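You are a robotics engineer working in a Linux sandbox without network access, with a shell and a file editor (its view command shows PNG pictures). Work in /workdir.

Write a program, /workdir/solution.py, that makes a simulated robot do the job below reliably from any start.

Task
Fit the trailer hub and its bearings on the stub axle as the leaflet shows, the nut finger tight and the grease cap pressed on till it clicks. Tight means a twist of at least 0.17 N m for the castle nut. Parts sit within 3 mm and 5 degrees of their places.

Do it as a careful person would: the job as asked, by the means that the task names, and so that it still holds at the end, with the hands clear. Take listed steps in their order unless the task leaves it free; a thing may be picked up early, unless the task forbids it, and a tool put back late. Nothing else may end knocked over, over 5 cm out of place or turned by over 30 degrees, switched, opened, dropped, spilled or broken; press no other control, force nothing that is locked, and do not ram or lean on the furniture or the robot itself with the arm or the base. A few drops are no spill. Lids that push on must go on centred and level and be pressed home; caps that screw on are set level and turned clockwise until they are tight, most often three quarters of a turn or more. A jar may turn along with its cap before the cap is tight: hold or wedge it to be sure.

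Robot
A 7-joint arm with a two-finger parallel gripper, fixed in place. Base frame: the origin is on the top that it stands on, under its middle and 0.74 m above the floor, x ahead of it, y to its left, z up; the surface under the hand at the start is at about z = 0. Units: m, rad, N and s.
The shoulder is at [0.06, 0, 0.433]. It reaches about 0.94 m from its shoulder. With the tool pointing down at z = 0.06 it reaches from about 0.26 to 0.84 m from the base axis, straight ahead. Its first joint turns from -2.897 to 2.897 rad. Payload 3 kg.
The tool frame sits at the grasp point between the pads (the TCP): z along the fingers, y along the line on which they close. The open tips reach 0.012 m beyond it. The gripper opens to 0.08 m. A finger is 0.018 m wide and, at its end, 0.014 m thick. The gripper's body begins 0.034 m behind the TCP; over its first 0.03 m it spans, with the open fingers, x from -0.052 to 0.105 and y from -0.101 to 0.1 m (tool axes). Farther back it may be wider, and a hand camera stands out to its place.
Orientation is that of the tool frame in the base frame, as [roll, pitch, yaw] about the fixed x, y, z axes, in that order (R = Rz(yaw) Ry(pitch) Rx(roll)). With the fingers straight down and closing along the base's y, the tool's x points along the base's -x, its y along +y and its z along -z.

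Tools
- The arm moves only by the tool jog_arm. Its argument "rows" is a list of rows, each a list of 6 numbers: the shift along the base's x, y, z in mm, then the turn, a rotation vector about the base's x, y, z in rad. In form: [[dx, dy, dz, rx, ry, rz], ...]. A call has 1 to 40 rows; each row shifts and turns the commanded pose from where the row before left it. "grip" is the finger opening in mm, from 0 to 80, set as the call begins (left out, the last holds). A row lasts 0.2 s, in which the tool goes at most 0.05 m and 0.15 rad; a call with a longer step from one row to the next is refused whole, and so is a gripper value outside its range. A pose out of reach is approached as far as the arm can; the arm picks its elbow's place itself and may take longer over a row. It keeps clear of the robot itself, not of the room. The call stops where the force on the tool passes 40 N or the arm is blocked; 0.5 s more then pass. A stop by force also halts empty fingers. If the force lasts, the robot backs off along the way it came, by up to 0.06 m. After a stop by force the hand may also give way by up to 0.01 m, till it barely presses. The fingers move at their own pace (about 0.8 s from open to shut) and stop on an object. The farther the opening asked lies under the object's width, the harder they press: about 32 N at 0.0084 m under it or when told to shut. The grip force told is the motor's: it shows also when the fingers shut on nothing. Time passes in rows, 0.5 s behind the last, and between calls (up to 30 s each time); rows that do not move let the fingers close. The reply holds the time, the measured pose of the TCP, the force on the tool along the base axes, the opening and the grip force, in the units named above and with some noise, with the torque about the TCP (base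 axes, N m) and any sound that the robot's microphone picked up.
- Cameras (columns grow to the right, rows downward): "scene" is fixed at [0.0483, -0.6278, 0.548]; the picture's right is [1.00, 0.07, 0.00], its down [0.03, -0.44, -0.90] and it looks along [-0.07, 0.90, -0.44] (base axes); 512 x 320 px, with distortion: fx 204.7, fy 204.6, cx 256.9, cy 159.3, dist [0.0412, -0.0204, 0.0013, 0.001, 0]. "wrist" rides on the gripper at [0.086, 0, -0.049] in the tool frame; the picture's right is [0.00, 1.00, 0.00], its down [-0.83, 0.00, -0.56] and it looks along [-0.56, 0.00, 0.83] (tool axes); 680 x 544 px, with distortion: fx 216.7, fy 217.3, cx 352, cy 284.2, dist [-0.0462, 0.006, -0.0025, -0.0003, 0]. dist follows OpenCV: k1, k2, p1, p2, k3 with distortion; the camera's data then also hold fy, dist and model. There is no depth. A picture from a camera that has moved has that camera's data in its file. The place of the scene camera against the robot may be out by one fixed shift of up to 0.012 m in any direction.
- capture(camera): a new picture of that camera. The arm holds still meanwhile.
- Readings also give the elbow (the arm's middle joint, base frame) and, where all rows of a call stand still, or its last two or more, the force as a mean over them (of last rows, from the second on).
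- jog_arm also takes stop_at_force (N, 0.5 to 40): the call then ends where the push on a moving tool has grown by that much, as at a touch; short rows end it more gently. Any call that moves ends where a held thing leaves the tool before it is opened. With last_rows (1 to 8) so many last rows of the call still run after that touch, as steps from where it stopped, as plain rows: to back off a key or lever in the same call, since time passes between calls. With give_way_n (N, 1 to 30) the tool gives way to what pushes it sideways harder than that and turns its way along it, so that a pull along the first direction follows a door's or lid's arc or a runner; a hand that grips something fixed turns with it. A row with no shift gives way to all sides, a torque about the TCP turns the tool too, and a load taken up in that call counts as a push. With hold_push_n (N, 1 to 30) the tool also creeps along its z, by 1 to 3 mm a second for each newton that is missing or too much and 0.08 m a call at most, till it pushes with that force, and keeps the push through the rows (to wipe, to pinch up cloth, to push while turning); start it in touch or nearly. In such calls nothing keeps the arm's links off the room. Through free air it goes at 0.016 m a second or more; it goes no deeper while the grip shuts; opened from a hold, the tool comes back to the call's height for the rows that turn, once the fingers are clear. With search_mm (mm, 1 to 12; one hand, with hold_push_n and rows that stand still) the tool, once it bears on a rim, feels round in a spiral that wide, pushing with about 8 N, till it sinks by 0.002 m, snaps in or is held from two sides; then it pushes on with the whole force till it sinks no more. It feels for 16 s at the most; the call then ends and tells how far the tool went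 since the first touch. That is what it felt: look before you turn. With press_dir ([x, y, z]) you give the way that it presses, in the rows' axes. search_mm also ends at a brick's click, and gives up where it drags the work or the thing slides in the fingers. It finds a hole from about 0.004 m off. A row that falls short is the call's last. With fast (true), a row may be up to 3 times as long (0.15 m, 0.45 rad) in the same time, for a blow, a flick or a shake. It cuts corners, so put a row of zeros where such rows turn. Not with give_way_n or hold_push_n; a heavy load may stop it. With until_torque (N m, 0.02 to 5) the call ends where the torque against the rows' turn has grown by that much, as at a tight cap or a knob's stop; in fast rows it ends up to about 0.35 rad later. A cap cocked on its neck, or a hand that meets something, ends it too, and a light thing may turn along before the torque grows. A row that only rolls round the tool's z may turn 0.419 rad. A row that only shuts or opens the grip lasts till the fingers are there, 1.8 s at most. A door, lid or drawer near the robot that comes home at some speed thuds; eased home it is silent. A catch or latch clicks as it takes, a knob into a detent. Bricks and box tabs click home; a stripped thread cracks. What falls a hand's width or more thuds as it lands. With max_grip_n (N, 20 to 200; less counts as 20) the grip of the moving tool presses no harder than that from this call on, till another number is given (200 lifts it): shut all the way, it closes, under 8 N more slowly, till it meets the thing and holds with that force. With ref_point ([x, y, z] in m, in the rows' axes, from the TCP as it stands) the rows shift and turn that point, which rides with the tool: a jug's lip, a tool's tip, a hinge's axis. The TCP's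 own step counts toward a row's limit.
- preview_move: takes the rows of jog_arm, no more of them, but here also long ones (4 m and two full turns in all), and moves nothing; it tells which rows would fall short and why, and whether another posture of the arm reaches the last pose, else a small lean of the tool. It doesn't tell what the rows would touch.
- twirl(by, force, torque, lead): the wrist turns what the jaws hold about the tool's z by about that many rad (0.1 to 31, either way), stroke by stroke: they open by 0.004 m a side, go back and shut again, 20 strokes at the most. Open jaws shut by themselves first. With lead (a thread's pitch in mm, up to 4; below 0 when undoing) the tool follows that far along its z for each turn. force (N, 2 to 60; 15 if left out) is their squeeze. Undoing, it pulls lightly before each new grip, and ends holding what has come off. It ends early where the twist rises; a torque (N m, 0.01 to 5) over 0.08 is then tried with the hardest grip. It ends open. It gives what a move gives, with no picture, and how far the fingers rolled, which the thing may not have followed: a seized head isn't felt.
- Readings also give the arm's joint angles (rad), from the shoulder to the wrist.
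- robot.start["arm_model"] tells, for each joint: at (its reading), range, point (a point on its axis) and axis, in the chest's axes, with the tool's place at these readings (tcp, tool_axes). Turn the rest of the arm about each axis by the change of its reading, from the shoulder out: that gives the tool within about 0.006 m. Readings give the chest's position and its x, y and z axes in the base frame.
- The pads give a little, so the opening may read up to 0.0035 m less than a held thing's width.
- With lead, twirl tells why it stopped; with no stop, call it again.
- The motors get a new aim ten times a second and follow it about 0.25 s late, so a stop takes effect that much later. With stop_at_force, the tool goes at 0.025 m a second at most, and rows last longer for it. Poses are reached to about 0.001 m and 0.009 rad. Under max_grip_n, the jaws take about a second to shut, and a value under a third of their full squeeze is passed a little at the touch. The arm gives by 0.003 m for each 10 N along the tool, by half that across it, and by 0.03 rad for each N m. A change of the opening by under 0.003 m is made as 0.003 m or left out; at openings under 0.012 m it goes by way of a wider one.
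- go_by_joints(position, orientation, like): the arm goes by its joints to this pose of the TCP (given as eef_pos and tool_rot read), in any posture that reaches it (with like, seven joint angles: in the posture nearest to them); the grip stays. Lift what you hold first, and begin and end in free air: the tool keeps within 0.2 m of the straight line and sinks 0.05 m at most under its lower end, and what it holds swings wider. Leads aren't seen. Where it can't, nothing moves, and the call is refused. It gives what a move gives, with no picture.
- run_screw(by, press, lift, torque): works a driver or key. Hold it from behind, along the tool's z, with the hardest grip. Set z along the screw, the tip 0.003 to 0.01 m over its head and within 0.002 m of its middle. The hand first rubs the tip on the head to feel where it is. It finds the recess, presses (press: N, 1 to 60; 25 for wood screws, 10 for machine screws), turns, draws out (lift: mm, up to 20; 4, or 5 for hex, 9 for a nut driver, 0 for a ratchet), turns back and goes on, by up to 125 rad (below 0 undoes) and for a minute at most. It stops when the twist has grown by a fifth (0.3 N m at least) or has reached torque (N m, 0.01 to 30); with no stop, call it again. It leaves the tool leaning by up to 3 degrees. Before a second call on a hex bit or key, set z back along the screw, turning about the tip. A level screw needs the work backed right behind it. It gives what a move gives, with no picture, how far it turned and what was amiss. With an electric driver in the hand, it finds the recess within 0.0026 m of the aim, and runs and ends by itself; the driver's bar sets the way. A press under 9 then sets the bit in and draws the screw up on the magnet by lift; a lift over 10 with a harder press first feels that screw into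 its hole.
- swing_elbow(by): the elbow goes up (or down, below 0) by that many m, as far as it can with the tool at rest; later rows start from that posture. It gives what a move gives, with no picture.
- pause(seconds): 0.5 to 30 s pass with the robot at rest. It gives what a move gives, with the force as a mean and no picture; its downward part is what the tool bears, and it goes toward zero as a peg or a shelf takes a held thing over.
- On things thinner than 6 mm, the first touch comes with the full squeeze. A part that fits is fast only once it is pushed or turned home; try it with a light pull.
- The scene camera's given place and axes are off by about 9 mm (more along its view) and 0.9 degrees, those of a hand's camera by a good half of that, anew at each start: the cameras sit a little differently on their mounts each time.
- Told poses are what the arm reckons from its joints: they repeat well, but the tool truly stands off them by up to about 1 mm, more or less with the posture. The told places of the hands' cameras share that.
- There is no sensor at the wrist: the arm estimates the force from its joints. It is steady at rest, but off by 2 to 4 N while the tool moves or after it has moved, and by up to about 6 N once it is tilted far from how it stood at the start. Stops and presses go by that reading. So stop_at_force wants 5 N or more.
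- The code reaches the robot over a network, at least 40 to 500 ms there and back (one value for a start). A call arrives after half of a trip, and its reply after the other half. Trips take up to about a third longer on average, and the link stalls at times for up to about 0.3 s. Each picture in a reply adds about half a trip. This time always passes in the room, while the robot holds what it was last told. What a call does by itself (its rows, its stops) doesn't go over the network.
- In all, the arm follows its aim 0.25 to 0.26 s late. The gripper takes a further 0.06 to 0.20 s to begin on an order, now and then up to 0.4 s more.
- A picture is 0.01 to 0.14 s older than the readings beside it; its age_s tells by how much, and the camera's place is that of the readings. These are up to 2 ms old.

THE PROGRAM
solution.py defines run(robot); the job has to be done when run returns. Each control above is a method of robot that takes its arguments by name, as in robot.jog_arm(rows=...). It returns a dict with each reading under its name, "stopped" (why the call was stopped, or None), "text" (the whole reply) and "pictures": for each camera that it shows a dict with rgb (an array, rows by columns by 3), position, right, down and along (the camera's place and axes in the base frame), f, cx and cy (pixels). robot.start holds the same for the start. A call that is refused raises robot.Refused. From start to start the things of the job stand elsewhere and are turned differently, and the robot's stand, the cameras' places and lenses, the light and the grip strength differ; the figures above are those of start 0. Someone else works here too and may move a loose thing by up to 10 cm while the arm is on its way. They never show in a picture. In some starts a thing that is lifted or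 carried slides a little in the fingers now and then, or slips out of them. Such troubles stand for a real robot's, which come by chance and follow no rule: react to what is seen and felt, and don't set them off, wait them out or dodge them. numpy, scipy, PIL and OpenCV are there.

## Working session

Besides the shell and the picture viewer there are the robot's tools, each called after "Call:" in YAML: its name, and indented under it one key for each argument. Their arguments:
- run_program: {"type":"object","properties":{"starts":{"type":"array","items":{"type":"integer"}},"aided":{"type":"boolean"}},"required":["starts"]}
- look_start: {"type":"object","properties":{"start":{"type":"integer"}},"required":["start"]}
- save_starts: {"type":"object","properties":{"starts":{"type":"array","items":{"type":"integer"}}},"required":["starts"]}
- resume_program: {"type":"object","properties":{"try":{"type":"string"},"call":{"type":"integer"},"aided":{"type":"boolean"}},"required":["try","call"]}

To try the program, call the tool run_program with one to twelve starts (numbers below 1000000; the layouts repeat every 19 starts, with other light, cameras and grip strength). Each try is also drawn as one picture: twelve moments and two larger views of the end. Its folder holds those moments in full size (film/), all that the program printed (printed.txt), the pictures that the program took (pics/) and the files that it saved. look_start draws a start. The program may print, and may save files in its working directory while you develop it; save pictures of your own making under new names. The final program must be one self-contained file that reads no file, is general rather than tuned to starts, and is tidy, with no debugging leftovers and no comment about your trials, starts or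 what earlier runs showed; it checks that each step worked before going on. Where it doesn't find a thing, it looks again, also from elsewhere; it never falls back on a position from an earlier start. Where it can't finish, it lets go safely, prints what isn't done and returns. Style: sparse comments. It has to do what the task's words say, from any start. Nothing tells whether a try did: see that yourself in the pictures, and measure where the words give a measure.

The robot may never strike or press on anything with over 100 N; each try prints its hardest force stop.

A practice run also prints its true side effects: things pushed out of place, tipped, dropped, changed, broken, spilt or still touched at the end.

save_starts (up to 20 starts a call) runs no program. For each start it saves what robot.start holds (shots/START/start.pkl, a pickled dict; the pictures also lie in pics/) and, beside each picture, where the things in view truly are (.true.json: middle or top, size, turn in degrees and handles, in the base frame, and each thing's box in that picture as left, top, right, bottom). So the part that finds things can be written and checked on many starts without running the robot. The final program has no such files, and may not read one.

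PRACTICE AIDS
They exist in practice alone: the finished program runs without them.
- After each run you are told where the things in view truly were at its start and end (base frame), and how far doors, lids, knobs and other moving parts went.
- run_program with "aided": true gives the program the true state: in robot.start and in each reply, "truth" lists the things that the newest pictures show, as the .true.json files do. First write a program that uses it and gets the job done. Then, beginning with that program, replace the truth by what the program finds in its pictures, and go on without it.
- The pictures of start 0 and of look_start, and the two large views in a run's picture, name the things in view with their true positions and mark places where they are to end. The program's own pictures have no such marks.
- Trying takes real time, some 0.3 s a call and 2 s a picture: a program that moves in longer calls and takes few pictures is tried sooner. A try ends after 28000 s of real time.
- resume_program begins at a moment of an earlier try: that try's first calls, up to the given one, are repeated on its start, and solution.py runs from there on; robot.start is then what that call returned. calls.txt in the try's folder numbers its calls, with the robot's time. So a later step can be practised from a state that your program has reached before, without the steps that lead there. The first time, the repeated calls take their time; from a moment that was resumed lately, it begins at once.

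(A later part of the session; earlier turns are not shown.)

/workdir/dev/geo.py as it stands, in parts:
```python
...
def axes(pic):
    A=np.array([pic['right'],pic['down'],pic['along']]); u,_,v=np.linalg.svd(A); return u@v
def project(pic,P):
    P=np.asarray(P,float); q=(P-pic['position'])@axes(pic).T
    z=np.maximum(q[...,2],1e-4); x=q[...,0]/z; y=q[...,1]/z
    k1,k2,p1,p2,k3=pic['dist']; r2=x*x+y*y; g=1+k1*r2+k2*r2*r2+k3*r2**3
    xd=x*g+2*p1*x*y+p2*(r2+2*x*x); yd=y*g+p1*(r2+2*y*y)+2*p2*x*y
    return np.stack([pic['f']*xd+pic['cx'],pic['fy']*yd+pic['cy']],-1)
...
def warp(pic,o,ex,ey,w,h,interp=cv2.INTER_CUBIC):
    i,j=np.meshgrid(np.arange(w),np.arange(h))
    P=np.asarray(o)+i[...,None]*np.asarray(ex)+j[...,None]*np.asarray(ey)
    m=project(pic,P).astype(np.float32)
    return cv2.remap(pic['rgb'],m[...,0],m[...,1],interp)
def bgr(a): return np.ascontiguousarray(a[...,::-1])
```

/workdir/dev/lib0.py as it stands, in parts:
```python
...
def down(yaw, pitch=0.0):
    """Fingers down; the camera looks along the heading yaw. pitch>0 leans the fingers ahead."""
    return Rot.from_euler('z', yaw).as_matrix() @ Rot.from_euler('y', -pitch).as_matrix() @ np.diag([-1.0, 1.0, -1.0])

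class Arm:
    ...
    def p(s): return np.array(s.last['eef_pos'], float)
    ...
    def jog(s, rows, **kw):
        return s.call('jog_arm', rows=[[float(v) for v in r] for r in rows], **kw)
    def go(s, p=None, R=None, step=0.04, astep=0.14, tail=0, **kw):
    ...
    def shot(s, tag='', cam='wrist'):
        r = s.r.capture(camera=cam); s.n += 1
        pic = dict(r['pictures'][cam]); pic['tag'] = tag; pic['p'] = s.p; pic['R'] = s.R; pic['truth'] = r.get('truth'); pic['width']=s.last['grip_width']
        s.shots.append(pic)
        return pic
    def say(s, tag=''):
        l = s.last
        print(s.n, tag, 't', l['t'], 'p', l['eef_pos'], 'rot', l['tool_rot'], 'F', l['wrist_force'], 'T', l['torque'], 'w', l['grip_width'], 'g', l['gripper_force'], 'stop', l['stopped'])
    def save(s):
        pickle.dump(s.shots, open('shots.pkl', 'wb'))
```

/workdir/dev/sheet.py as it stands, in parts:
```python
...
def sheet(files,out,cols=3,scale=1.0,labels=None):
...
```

View /workdir/dev/a.png

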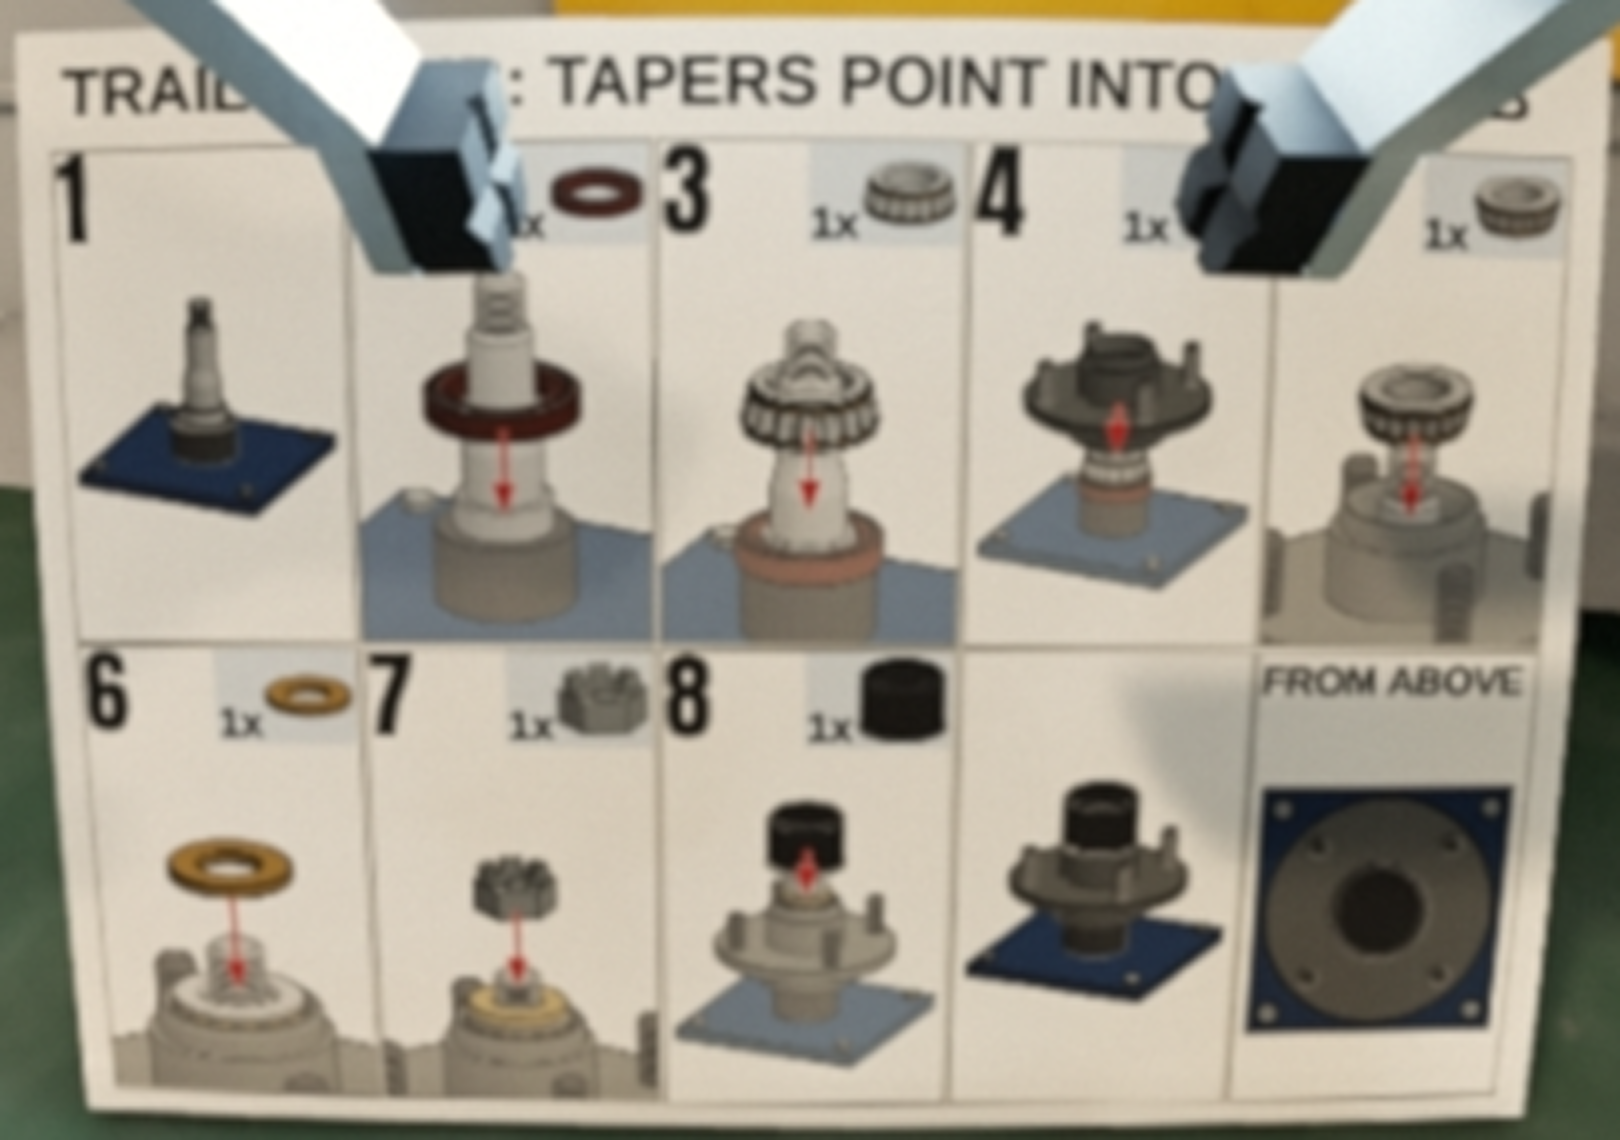

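View /workdir/dev/b.png

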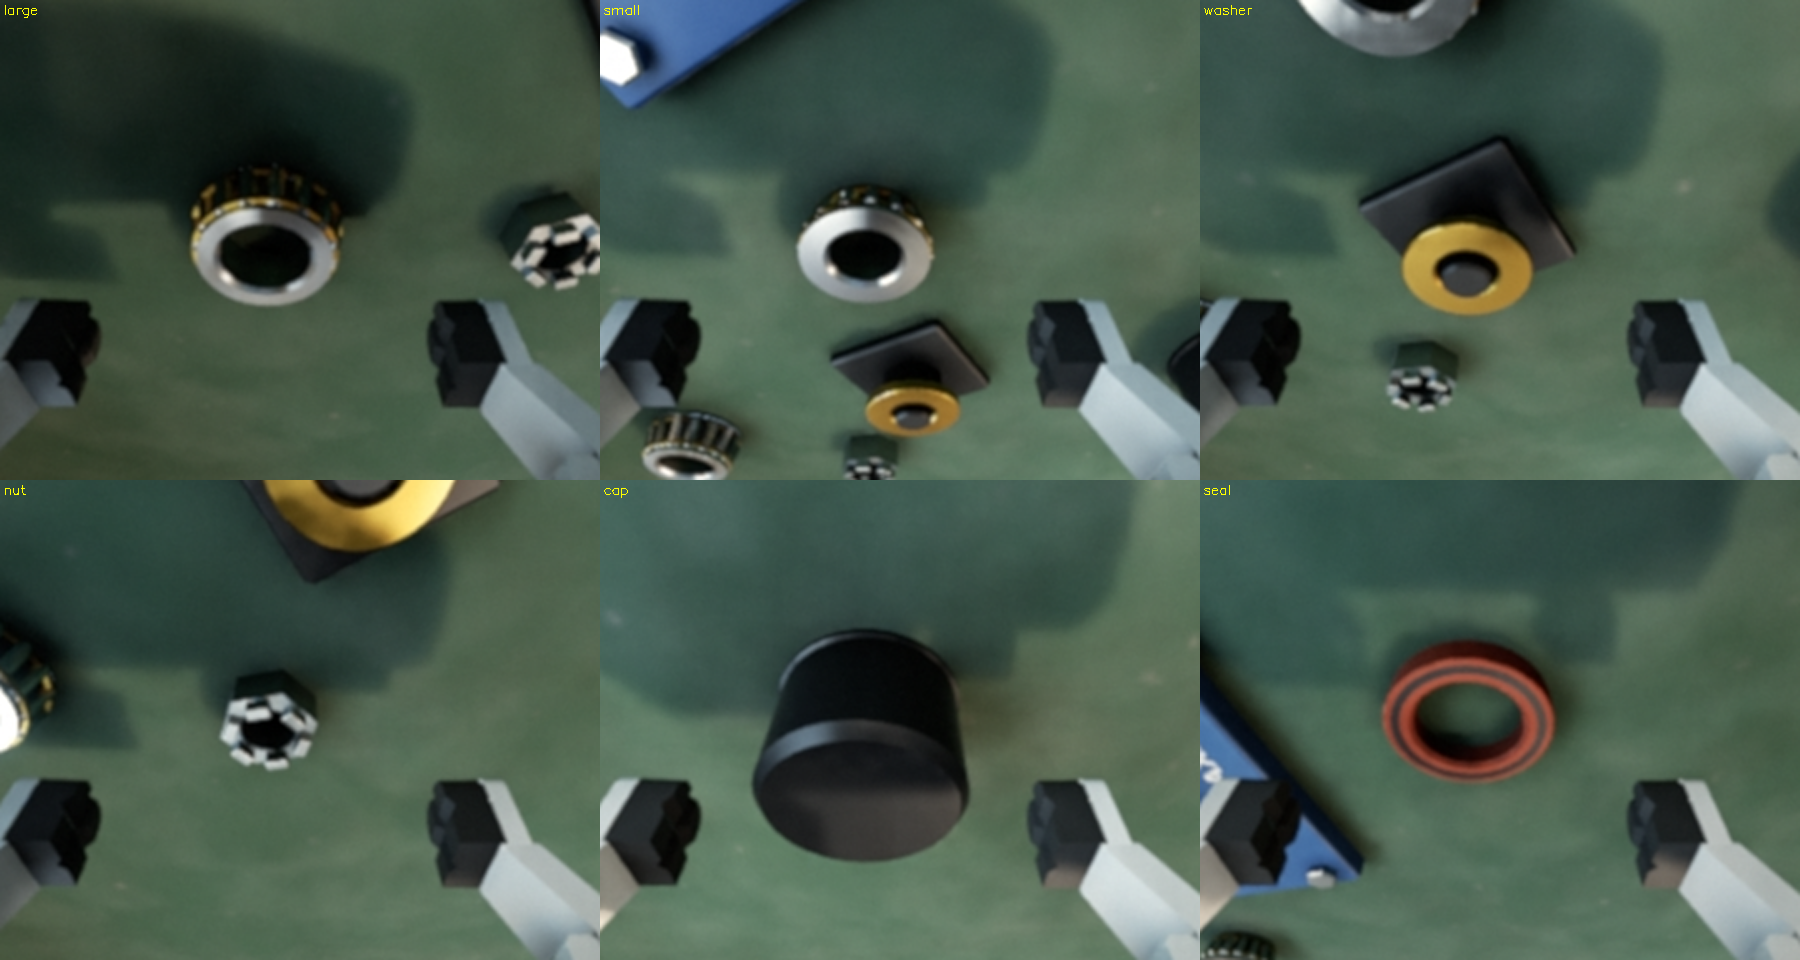

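```bash
cd /workdir && cat > dev/plate0.py <<'E'
import sys; sys.path.insert(0,'dev')
from geo import *
import json
for i in range(19):
    s=pickle.load(open(f'shots/{i}/start.pkl','rb'))
    out=[]
    for c in ('wrist','scene'):
        pic=s['pictures'][c]
        im=warp(pic,[-0.1,-0.7,0.008],[0.002,0,0],[0,0.002,0],500,800).astype(float)
        m=((im[...,2]>1.45*im[...,0])&(im[...,2]>1.15*im[...,1])&(im[...,2]>70)).astype(np.uint8)
        m=cv2.morphologyEx(m,cv2.MORPH_OPEN,np.ones((3,3)))
        cs,_=cv2.findContours(m,cv2.RETR_EXTERNAL,cv2.CHAIN_APPROX_SIMPLE)
        for k in cs:
            (x,y),(w,h),a=cv2.minAreaRect(k)
            if 50<w<75 and 50<h<75: out.append((c,round(-0.1+x*.002,3),round(-0.7+y*.002,3),round(w*2),round(h*2),round(a)))
    print(i,out)
E
python3 dev/plate0.py
```

```text
0 []
1 [('wrist', 0.514, 0.189, 132, 129, 45), ('scene', 0.544, 0.182, 135, 137, 43)]
2 [('wrist', 0.511, 0.261, 137, 133, 45), ('scene', 0.532, 0.263, 133, 134, 45)]
3 [('wrist', 0.345, -0.186, 132, 130, 90), ('scene', 0.343, -0.181, 134, 134, 90)]
4 [('scene', 0.34, -0.191, 134, 136, 90)]
5 [('wrist', 0.405, 0.088, 133, 126, 45), ('scene', 0.423, 0.092, 144, 137, 45)]
6 [('scene', 0.227, 0.343, 130, 130, 90)]
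7 [('wrist', 0.32, 0.442, 132, 136, 90), ('scene', 0.334, 0.442, 140, 140, 90)]
8 [('wrist', 0.482, 0.155, 126, 126, 45), ('scene', 0.485, 0.15, 132, 132, 45)]
9 []
10 [('wrist', 0.447, 0.185, 132, 130, 45), ('scene', 0.444, 0.168, 124, 124, 45)]
11 [('wrist', 0.234, 0.347, 132, 134, 0), ('scene', 0.251, 0.36, 132, 130, 90)]
12 [('wrist', 0.519, 0.192, 133, 132, 45), ('scene', 0.531, 0.204, 130, 132, 45)]
13 [('wrist', 0.18, 0.506, 132, 132, 90), ('scene', 0.2, 0.494, 132, 132, 90)]
14 [('wrist', 0.233, 0.338, 128, 130, 90), ('scene', 0.234, 0.348, 132, 128, 90)]
15 [('wrist', 0.296, -0.242, 128, 128, 90), ('scene', 0.286, -0.24, 136, 132, 90)]
16 [('scene', 0.44, 0.123, 134, 132, 45)]
17 [('wrist', 0.526, 0.181, 133, 134, 45)]
18 [('wrist', 0.441, -0.246, 132, 134, 90)]
```

View /workdir/runs/004_start14/film.png

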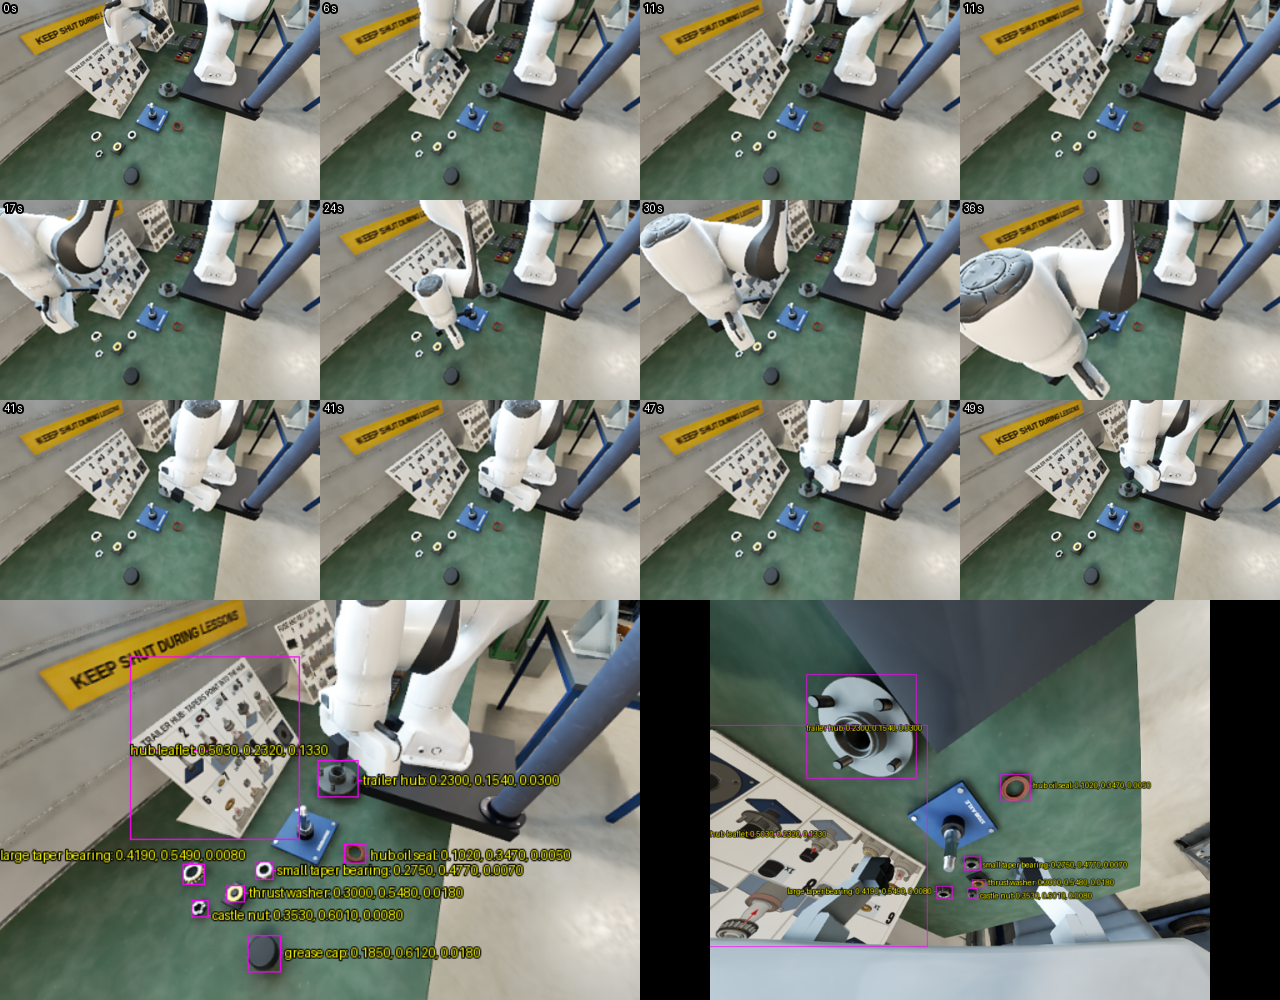

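```bash
cd /workdir && cat > dev/e2.py <<'E'
def run(robot):
    a = Arm(robot)
    sc = robot.start['pictures']['scene']
    hd = np.arctan2(sc['along'][1], sc['along'][0])
    c = sc['position'] + 0.33 * sc['along'] - [0, 0, 0.08]
    for k in (0, 1, 2):
        a.go(c, down(hd + k * np.pi / 2)); a.say(); a.shot('grip', 'scene')
    a.go([0.4, 0.3, 0.25], down(0.5))
    A = np.array([0.515, 0.189, 0]); H = np.array([0.439, 0.038, 0])
    def look(T, yaw, pitch, dist, z, tag):
        u = np.array([np.cos(yaw), np.sin(yaw), 0])
        a.go(np.r_[a.p[:2], 0.22])
        a.go(T - u * dist + [0, 0, 0.22], down(yaw, pitch))
        a.go(T - u * dist + [0, 0, z], tail=2); a.say(tag); a.shot(tag)
    look(A, 0.35, 0.0, 0.0, 0.20, 'axle')
    look(A, 0.35, 0.0, 0.0, 0.15, 'axle')
    look(A, -0.4, 0.6, 0.04, 0.14, 'axle')
    look(A, -0.4, 0.9, 0.03, 0.135, 'axle')
    look(A, -0.4, 0.9, 0.03, 0.10, 'axle')
    look(A, -1.2, 0.9, 0.03, 0.12, 'axle')
    look(H, -0.9, 0.7, 0.07, 0.10, 'hub')
    look(H, -0.9, 0.7, 0.07, 0.08, 'hub')
    look(H, 0.0, 0.0, 0.0, 0.09, 'hub')
    look(H, 0.0, 0.0, -0.08, 0.12, 'hub')
    a.go(np.r_[a.p[:2], 0.2])
    a.save()
E
cat dev/lib0.py dev/e2.py > solution.py
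```

```text
(no output)
```

Call:
run_program:
  starts: [1]
  aided: true

```text
start 1: the program ran to its end; ended at 65 s after 48 calls; force stops 0; side effects: none; picture: runs/005_start1/film.png
truly, at the start (base frame, m): hub oil seal middle [0.585, 0.483, 0.005], turned -87.0 degrees; large taper bearing middle [0.566, 0.326, 0.008], turned 165.0 degrees; trailer hub middle [0.439, 0.038, 0.03], turned -153.0 degrees; small taper bearing middle [0.616, 0.265, 0.007], turned -81.0 degrees; thrust washer middle [0.706, 0.281, 0.018], turned -135.0 degrees; castle nut middle [0.813, 0.266, 0.008], turned -23.0 degrees; grease cap middle [0.639, 0.076, 0.018], turned -5.0 degrees
truly, at the end (base frame, m): hub oil seal middle [0.585, 0.483, 0.005], turned -87.0 degrees; large taper bearing middle [0.566, 0.326, 0.008], turned 165.0 degrees; trailer hub middle [0.439, 0.038, 0.03], turned -153.0 degrees; small taper bearing middle [0.616, 0.265, 0.007], turned -81.0 degrees; thrust washer middle [0.706, 0.281, 0.018], turned -135.0 degrees; castle nut middle [0.813, 0.266, 0.008], turned -23.0 degrees; grease cap middle [0.639, 0.076, 0.018], turned -5.0 degrees; hub leaflet middle [0.793, -0.009, 0.133], turned -138.0 degrees
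1  t 1.8 p [0.2495, 0.4513, 0.2643] rot [-3.14, 0.003, 2.351] F [1.3, 0.7, 1.2] T [-0.11, 0.0, 0.13] w 0.08 g 0.0 stop None
3  t 5.4 p [0.2493, 0.4488, 0.2636] rot [3.141, -0.002, -2.347] F [0.5, 0.9, 1.2] T [-0.09, 0.22, -0.02] w 0.08 g 0.1 stop None
5  t 8.8 p [0.2492, 0.4504, 0.2641] rot [3.138, -0.002, -0.789] F [-0.1, 1.0, 1.6] T [-0.03, 0.0, 0.04] w 0.08 g 0.1 stop None
10 axle t 16.7 p [0.5144, 0.1897, 0.2007] rot [3.141, 0.003, -2.794] F [-0.2, 0.3, 2.1] T [-0.07, -0.01, 0.28] w 0.08 g 0.1 stop None
14 axle t 20.4 p [0.5143, 0.1882, 0.1495] rot [-3.14, -0.002, -2.794] F [0.6, 0.6, 1.7] T [-0.14, -0.02, 0.23] w 0.08 g 0.0 stop None
18 axle t 26.4 p [0.4779, 0.2038, 0.1392] rot [-3.139, 0.6, 2.742] F [0.6, 0.6, 2.2] T [-0.2, 0.31, 0.03] w 0.08 g 0.2 stop None
22 axle t 31.2 p [0.4871, 0.2008, 0.1341] rot [3.138, 0.899, 2.74] F [1.6, -0.1, 2.6] T [-0.02, 0.27, 0.13] w 0.08 g 0.1 stop None
26 axle t 35.8 p [0.4871, 0.2005, 0.0998] rot [-3.14, 0.907, 2.744] F [0.8, 1.6, 1.6] T [-0.15, 0.04, 0.09] w 0.08 g 0.2 stop None
30 axle t 41.2 p [0.5042, 0.2161, 0.1206] rot [3.138, 0.902, 1.935] F [2.7, -0.6, 1.3] T [-0.04, 0.26, 0.08] w 0.08 g 0.1 stop None
34 hub t 46.6 p [0.396, 0.093, 0.0998] rot [-3.138, 0.7, 2.239] F [1.3, 1.2, 2.4] T [-0.12, 0.17, 0.12] w 0.08 g 0.0 stop None
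38 hub t 51.5 p [0.3959, 0.0922, 0.0806] rot [-3.14, 0.702, 2.241] F [1.2, 0.9, 0.3] T [-0.18, 0.24, 0.08] w 0.08 g 0.1 stop None
42 hub t 58.0 p [0.4389, 0.0383, 0.0901] rot [3.14, -0.002, 3.14] F [-0.1, 1.1, 0.7] T [-0.2, 0.02, 0.08] w 0.08 g 0.1 stop None
46 hub t 63.1 p [0.5188, 0.0383, 0.1206] rot [3.14, 0.001, 3.14] F [-0.5, 1.4, 2.0] T [-0.22, -0.05, 0.06] w 0.08 g 0.1 stop None
```

```bash
cd /workdir && python3 - <<'E'
import sys; sys.path.insert(0,'dev')
from geo import *; from sheet import sheet
S=pickle.load(open('runs/005_start1/shots.pkl','rb'))
sheet([bgr(s['rgb'])[40:260,140:380] for s in S[:3]],'dev/a.png',3,2.5)
sheet([cv2.rotate(bgr(s['rgb']),cv2.ROTATE_180)[60:480,130:530] for s in S[3:]],'dev/b.png',5,1.0)
E
```

```text
(no output)
```

View /workdir/dev/a.png

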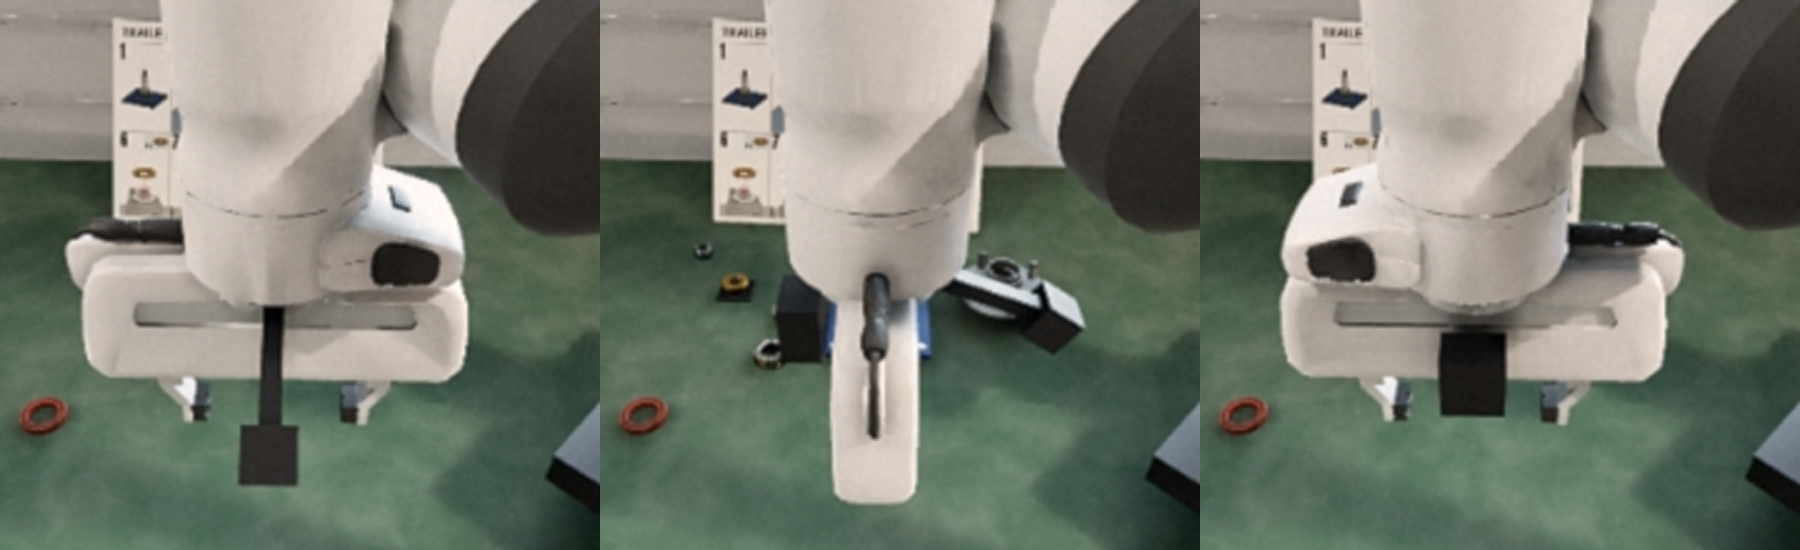

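View /workdir/dev/b.png

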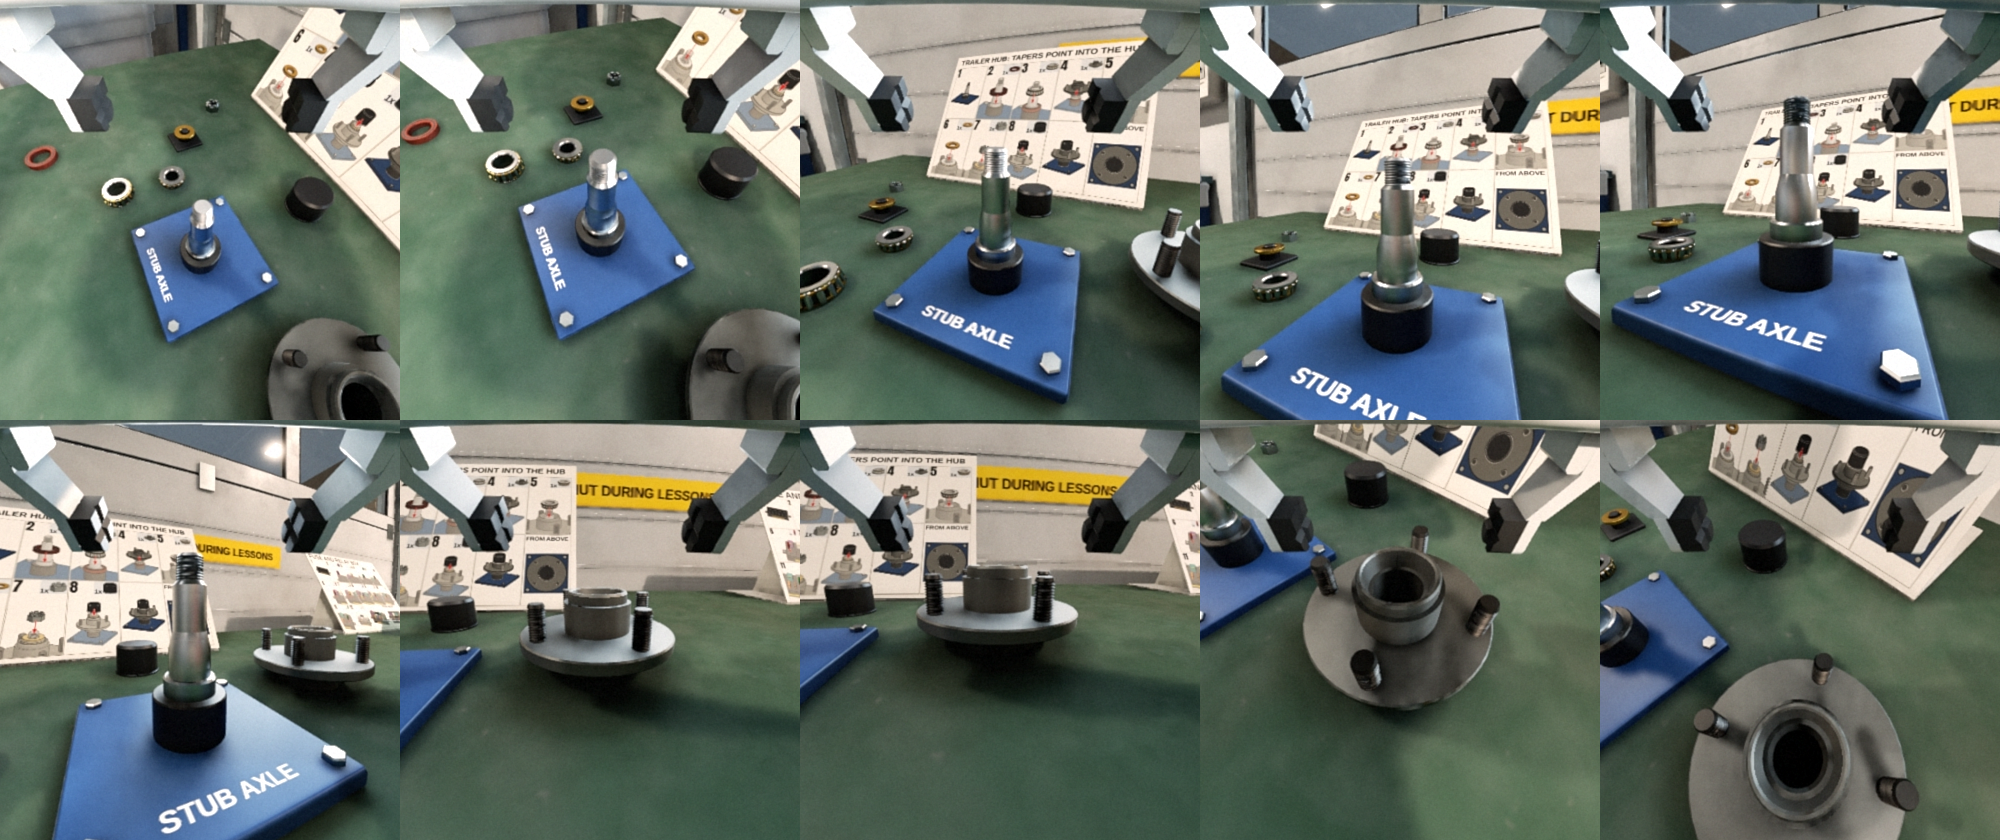

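```bash
cd /workdir && cat > dev/m1.py <<'E'
import sys; sys.path.insert(0,'dev')
from geo import *; from sheet import sheet
from scipy.spatial.transform import Rotation as Rot
from scipy.optimize import least_squares
S=pickle.load(open('runs/005_start1/shots.pkl','rb'))[3:]
for s in S[:4]:
    print((s['R'].T@(s['position']-s['p'])).round(4), (axes(s)@s['R']).round(4).tolist(), s['f'],s['fy'],s['cx'],s['cy'],s['dist'],s['age_s'])
ims=[warp(s,[0.515-0.1,0.189-0.1,0.010],[0.0005,0,0],[0,0.0005,0],400,400) for s in S[:6]]
sheet([bgr(i) for i in ims],'dev/a.png',3,1.0)
E
python3 dev/m1.py; python3 -c "
import pickle
for i in range(6):
    p=pickle.load(open(f'/workdir/shots/{i}/start.pkl','rb'))['pictures']['wrist']; print(p['f'],p['fy'],p['cx'],p['cy'],p['dist'])"
```

```text
[ 0.0857  0.0004 -0.0491] [[0.0006, 1.0, 0.0011], [-0.8274, 0.0011, -0.5616], [-0.5616, -0.0006, 0.8274]] 216.7 217.3 352.0 284.2 [-0.0462  0.006  -0.0025 -0.0003  0.    ] 0.034
[ 0.0858  0.0009 -0.049 ] [[0.0008, 1.0, -0.0003], [-0.8271, 0.0005, -0.5621], [-0.5621, 0.0007, 0.8271]] 216.7 217.3 352.0 284.2 [-0.0462  0.006  -0.0025 -0.0003  0.    ] 0.028
[ 0.086   0.0003 -0.0492] [[0.0008, 1.0, -0.0], [-0.8275, 0.0007, -0.5615], [-0.5615, 0.0005, 0.8275]] 216.7 217.3 352.0 284.2 [-0.0462  0.006  -0.0025 -0.0003  0.    ] 0.04
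[ 0.0862  0.0007 -0.049 ] [[0.0007, 1.0, 0.0006], [-0.8274, 0.0009, -0.5617], [-0.5617, -0.0001, 0.8274]] 216.7 217.3 352.0 284.2 [-0.0462  0.006  -0.0025 -0.0003  0.    ] 0.036
216.7 217.3 352.0 284.2 [-0.0462  0.006  -0.0025 -0.0003  0.    ]
216.7 217.3 352.0 284.2 [-0.0462  0.006  -0.0025 -0.0003  0.    ]
216.7 217.3 352.0 284.2 [-0.0462  0.006  -0.0025 -0.0003  0.    ]
216.7 217.3 352.0 284.2 [-0.0462  0.006  -0.0025 -0.0003  0.    ]
216.7 217.3 352.0 284.2 [-0.0462  0.006  -0.0025 -0.0003  0.    ]
216.7 217.3 352.0 284.2 [-0.0462  0.006  -0.0025 -0.0003  0.    ]
```

View /workdir/dev/a.png

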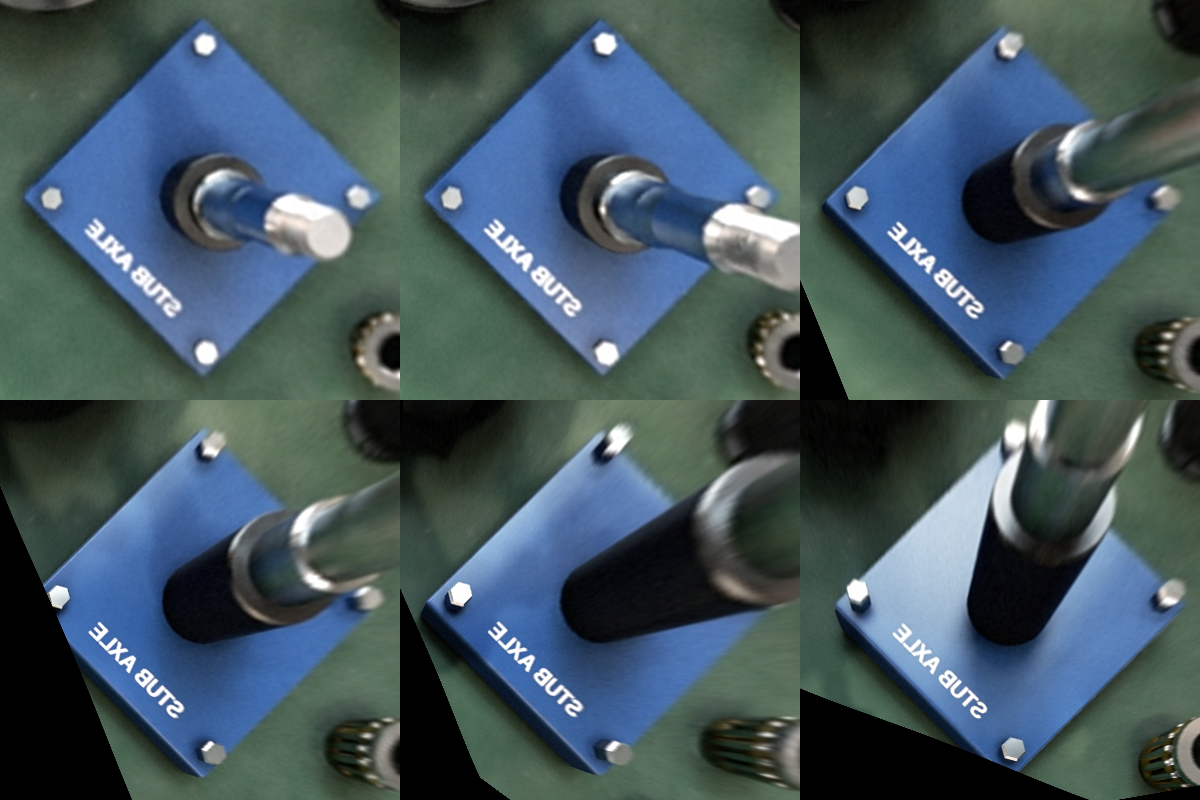

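```bash
cd /workdir && cat > dev/m2.py <<'E'
import sys; sys.path.insert(0,'dev')
from geo import *; from sheet import sheet
from scipy.spatial.transform import Rotation as Rot
from scipy.optimize import least_squares
S=pickle.load(open('runs/005_start1/shots.pkl','rb'))[3:]
obs=[[(204,44),(51,198),(357,197),(206,352)],[(204,44),(51,198),None,(206,353)],[(211,44),(56,197),(366,196),(212,353)],[(212,42),(58,196),None,(213,352)],[(220,38),(60,193),None,(218,350)],[(216,34),(57,191),(372,191),(213,348)]]
O=[]
for k,o in enumerate(obs):
    for j,q in enumerate(o):
        if q: O.append((k,j,project(S[k],[0.415+q[0]*.0005,0.089+q[1]*.0005,0.010])))
def fix(s,x):
    A=axes(s); t=dict(s); t['position']=s['position']+x[:3]@A
    B=Rot.from_rotvec(x[3:6]).as_matrix()@A; t['right'],t['down'],t['along']=B; return t
def bolts(x):
    a=x[9]+np.array([-1,2,0,1])*np.pi/2
    return np.c_[x[6]+x[10]*np.cos(a),x[7]+x[10]*np.sin(a),np.full(4,x[8])]
def res(x):
    B=bolts(x); return np.r_[np.concatenate([project(fix(S[k],x),B[j])-uv for k,j,uv in O]),x[:3]/0.005*0.3,x[3:6]/0.009*0.3]
r=least_squares(res,[0,0,0,0,0,0,0.515,0.189,0.012,0,0.077],x_scale=0.001)
x=r.x; print(x.round(4), np.abs(r.fun).max(), r.fun.std())
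def side(s,c,z0,w,h,res=0.0002):
    d=np.r_[c,0]-s['position']; d[2]=0; d/=np.linalg.norm(d); e=np.array([d[1],-d[0],0])
    im=bgr(warp(s,np.r_[c,z0]-e*w/2*res,e*res,[0,0,-res],w,h))
    for z in np.arange(0,z0,0.01):
        y=int(round((z0-z)/res)); cv2.line(im,(0,y),(25,y),(0,255,255),1); cv2.putText(im,str(int(round(z*1000))),(27,y+4),0,0.4,(0,255,255),1)
    for k in range(-6,7):
        xx=int(w/2+k*0.01/res); cv2.line(im,(xx,0),(xx,15),(0,255,255),1);cv2.line(im,(xx,h-15),(xx,h),(0,255,255),1)
    return im
ims=[side(fix(S[k],x),x[6:8],0.125,350,650) for k in (3,4,5)]+[side(fix(S[7],x),[0.439,0.038],0.125,700,650)]
cv2.imwrite('dev/a.png',np.hstack(ims))
for k in (3,4,5,7): print(S[k]['position'])
pickle.dump([fix(s,x) for s in S],open('dev/fixed5.pkl','wb'))
E
python3 dev/m2.py
```

```text
[ 4.000e-04  3.300e-03  2.100e-03  1.400e-03  9.500e-03  2.900e-03
  5.198e-01  1.867e-01  1.600e-02 -5.000e-03  7.510e-02] 2.5503561579656093 0.629823246674631
[0.4026 0.2373 0.0971]
[0.4027 0.2364 0.0623]
[0.4712 0.3024 0.0837]
[0.3354 0.1689 0.0629]
```

View /workdir/dev/a.png

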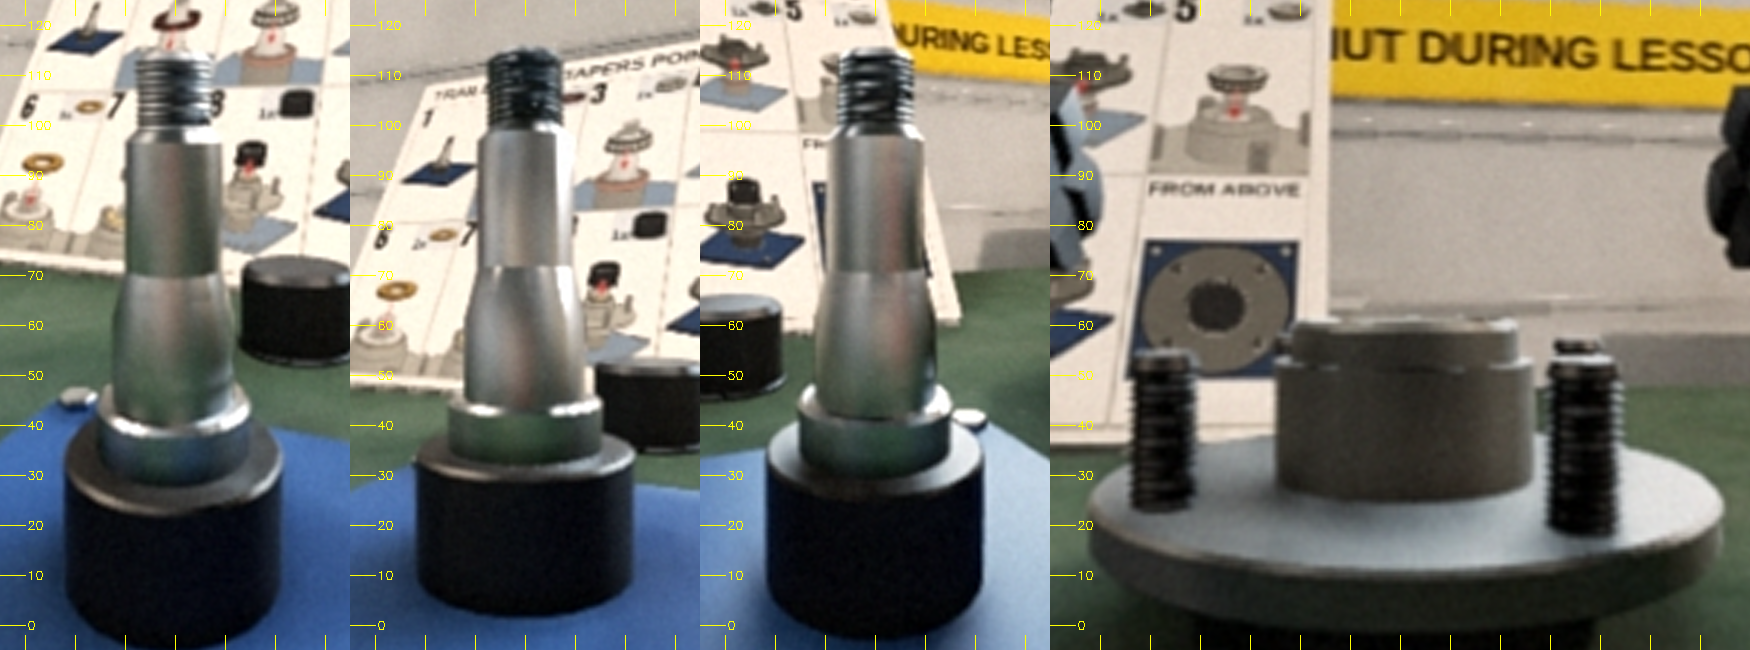

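```bash
cd /workdir && cat >> dev/lib0.py <<'E'
    def fine(s, p, R, tol=0.0003, n=4):
        for k in range(n):
            e = np.asarray(p) - s.p; w = Rot.from_matrix(R @ s.R.T).as_rotvec()
            if k and np.linalg.norm(e) < tol and np.linalg.norm(w) < 0.004: break
            s.go(p, R, tail=1)
            print('   fine', ((np.asarray(p) - s.p) * 1000).round(2), Rot.from_matrix(R @ s.R.T).as_rotvec().round(4))
    def grip(s, w, **kw):
        return s.jog([[0] * 6] * 3, grip=w, **kw)
    def tr(s, pic, key):
        for t in pic['truth'] or []:
            if key in t['name']: print('   truth', t['name'], t['centre'], t['yaw'], t['tilt'], t['foot_top_z'])
E
cat > dev/e3.py <<'E'
def run(robot):
    a = Arm(robot)
    T = {t['name']: t for t in robot.start['truth']}
    A = np.array([0.5198, 0.1867, 0])
    def pick(name, z, yaw, w):
        c = np.r_[T[name]['centre'][:2], 0]; R = down(yaw)
        a.go(np.r_[a.p[:2], 0.2]); a.go(c + [0, 0, 0.2], R, grip=w + 20)
        a.fine(c + [0, 0, z + 0.04], R)
        a.go(c + [0, 0, z], step=0.01, stop_at_force=8); a.say('down')
        a.grip(0, max_grip_n=25); a.say('grip'); print(a.last['text'][-200:])
        a.go(c + [0, 0, 0.17]); a.say('lift'); a.tr(a.shot(name), name)
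        return R
    def place(name, R, z0, z1, w):
        a.go(A + [0, 0, 0.17], R); a.fine(A + [0, 0, z0], R); a.tr(a.shot(name), name)
        a.go(A + [0, 0, z1], step=0.005, stop_at_force=8); a.say('lowered'); a.tr(a.shot(name), name)
        r = a.grip(w + 12); print(r['text']); a.tr(a.shot(name), name)
        a.go(A + [0, 0, 0.15]); a.tr(a.shot(name), name)
    R = pick('hub oil seal', 0.0135, 0.5, 48); place('hub oil seal', R, 0.135, 0.080, 48)
    R = pick('large taper bearing', 0.0135, 0.0, 45); place('large taper bearing', R, 0.135, 0.084, 45)
    R = pick('trailer hub', 0.052, np.radians(-153 + 180), 52); place('trailer hub', R, 0.175, 0.082, 52)
    a.save()
E
cat dev/lib0.py dev/e3.py > solution.py
```

```text
(no output)
```

Call:
run_program:
  starts: [1]
  aided: true

```text
start 1: the program ran to its end; ended at 89 s after 66 calls; force stops 0; side effects: none; picture: runs/006_start1/film.png
truly, at the start (base frame, m): hub oil seal middle [0.585, 0.483, 0.005], turned -87.0 degrees; large taper bearing middle [0.566, 0.326, 0.008], turned 165.0 degrees; trailer hub middle [0.439, 0.038, 0.03], turned -153.0 degrees; small taper bearing middle [0.616, 0.265, 0.007], turned -81.0 degrees; thrust washer middle [0.706, 0.281, 0.018], turned -135.0 degrees; castle nut middle [0.813, 0.266, 0.008], turned -23.0 degrees; grease cap middle [0.639, 0.076, 0.018], turned -5.0 degrees
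truly, at the end (base frame, m): trailer hub middle [0.52, 0.188, 0.067], turned -153.0 degrees; small taper bearing middle [0.616, 0.265, 0.007], turned -81.0 degrees; thrust washer middle [0.706, 0.281, 0.018], turned -135.0 degrees; castle nut middle [0.813, 0.266, 0.008], turned -23.0 degrees; grease cap middle [0.639, 0.076, 0.018], turned -5.0 degrees; hub leaflet middle [0.793, -0.009, 0.133], turned -138.0 degrees
, -4.887]
chest position: [0.0, 0.0001, 0.433]
chest axes: [[1.0, 0.0, 0.0], [0.0, 1.0, 0.0], [0.0, 0.0, 1.0]]
   truth large taper bearing [0.52, 0.187, 0.056] 165.0 0 [0.048, 0.064]
   truth large taper bearing [0.52, 0.187, 0.056] 165.0 0 [0.048, 0.064]
   fine [-0.4 -0.1 -0.4] [ 0.0104 -0.0015  0.0056]
   fine [-0.3  0.1 -0.2] [-0.0023  0.0011 -0.0034]
   fine [-0.3  0.1 -0.2] [-0.0023  0.0011 -0.0034]
   fine [ 0.4 -0.8  0.7] [ 0.0026 -0.0065  0.0056]
51 down t 69.5 p [0.4391, 0.0376, 0.0526] rot [3.141, -0.007, -2.676] F [1.2, 0.3, 1.1] T [-0.21, 0.22, 0.31] w 0.072 g 0.1 stop None
52 grip t 71.9 p [0.4386, 0.0378, 0.0522] rot [3.141, -0.009, -2.676] F [0.0, -1.3, 1.1] T [-0.55, 0.06, 0.03] w 0.0518 g 22.5 stop None
2]
elbow: [0.303, 0.0259, 0.6491]
joints allow a turn about the tool's z of: [3.491, -4.363]
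chest position: [0.0, 0.0001, 0.433]
chest axes: [[1.0, 0.0, 0.0], [0.0, 1.0, -0.0001], [0.0, 0.0001, 1.0]]
53 lift t 73.3 p [0.4386, 0.0378, 0.1697] rot [3.141, -0.007, -2.676] F [0.6, 0.3, -6.2] T [-0.19, 0.09, 0.01] w 0.0518 g 22.1 stop None
   truth trailer hub [0.439, 0.038, 0.148] -153.0 0 [0.118, 0.178]
   fine [-0.4  0.9 -0.2] [-0.0023 -0.0012 -0.0024]
   fine [ 0.8 -0.1  0. ] [-0.0014 -0.003  -0.0024]
   fine [-0.9  0.3  0.1] [-0.0005 -0.0025  0.0066]
   fine [ 0.3 -0.5 -0.1] [ 0.0041  0.0043 -0.0013]
   truth trailer hub [0.52, 0.188, 0.153] -153.0 1 [0.122, 0.184]
STOP stopped in row 19: the force on the tool changed by as much as was asked; the commanded pose now lies on the row's line, as far along as the tool got
61 lowered t 84.9 p [0.5196, 0.1873, 0.0901] rot [-3.14, 0.007, -2.668] F [0.8, 1.0, -5.2] T [0.06, 0.12, 0.04] w 0.0518 g 22.0 stop stopped in row 19: the force on the tool changed by as much as was asked; the commanded pose now lies on the row's line, as far along as the tool got
   truth trailer hub [0.52, 0.187, 0.068] -153.0 0 [0.038, 0.099]
t: 86.9
eef_pos: [0.5198, 0.1871, 0.0916]
tool_rot: [-3.138, 0.007, -2.668]
wrist_force: [0.8, 0.7, 1.5]
mean force: [0.83, 0.71, 0.56]
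torque: [-0.01, 0.17, 0.15]
grip_width: 0.064
gripper_force: 0.0
joint angles: [0.379, 0.574, 0.005, 2.342, -0.023, 0.216, -0.066]
elbow: [0.284, 0.089, 0.6542]
joints allow a turn about the tool's z of: [2.967, -4.363]
chest position: [0.0, 0.0001, 0.433]
chest axes: [[1.0, 0.0, 0.0], [0.0, 1.0, 0.0], [0.0, 0.0, 1.0]]
   truth trailer hub [0.52, 0.188, 0.067] -153.0 1 [0.036, 0.098]
   truth trailer hub [0.52, 0.188, 0.067] -153.0 1 [0.036, 0.098]
```

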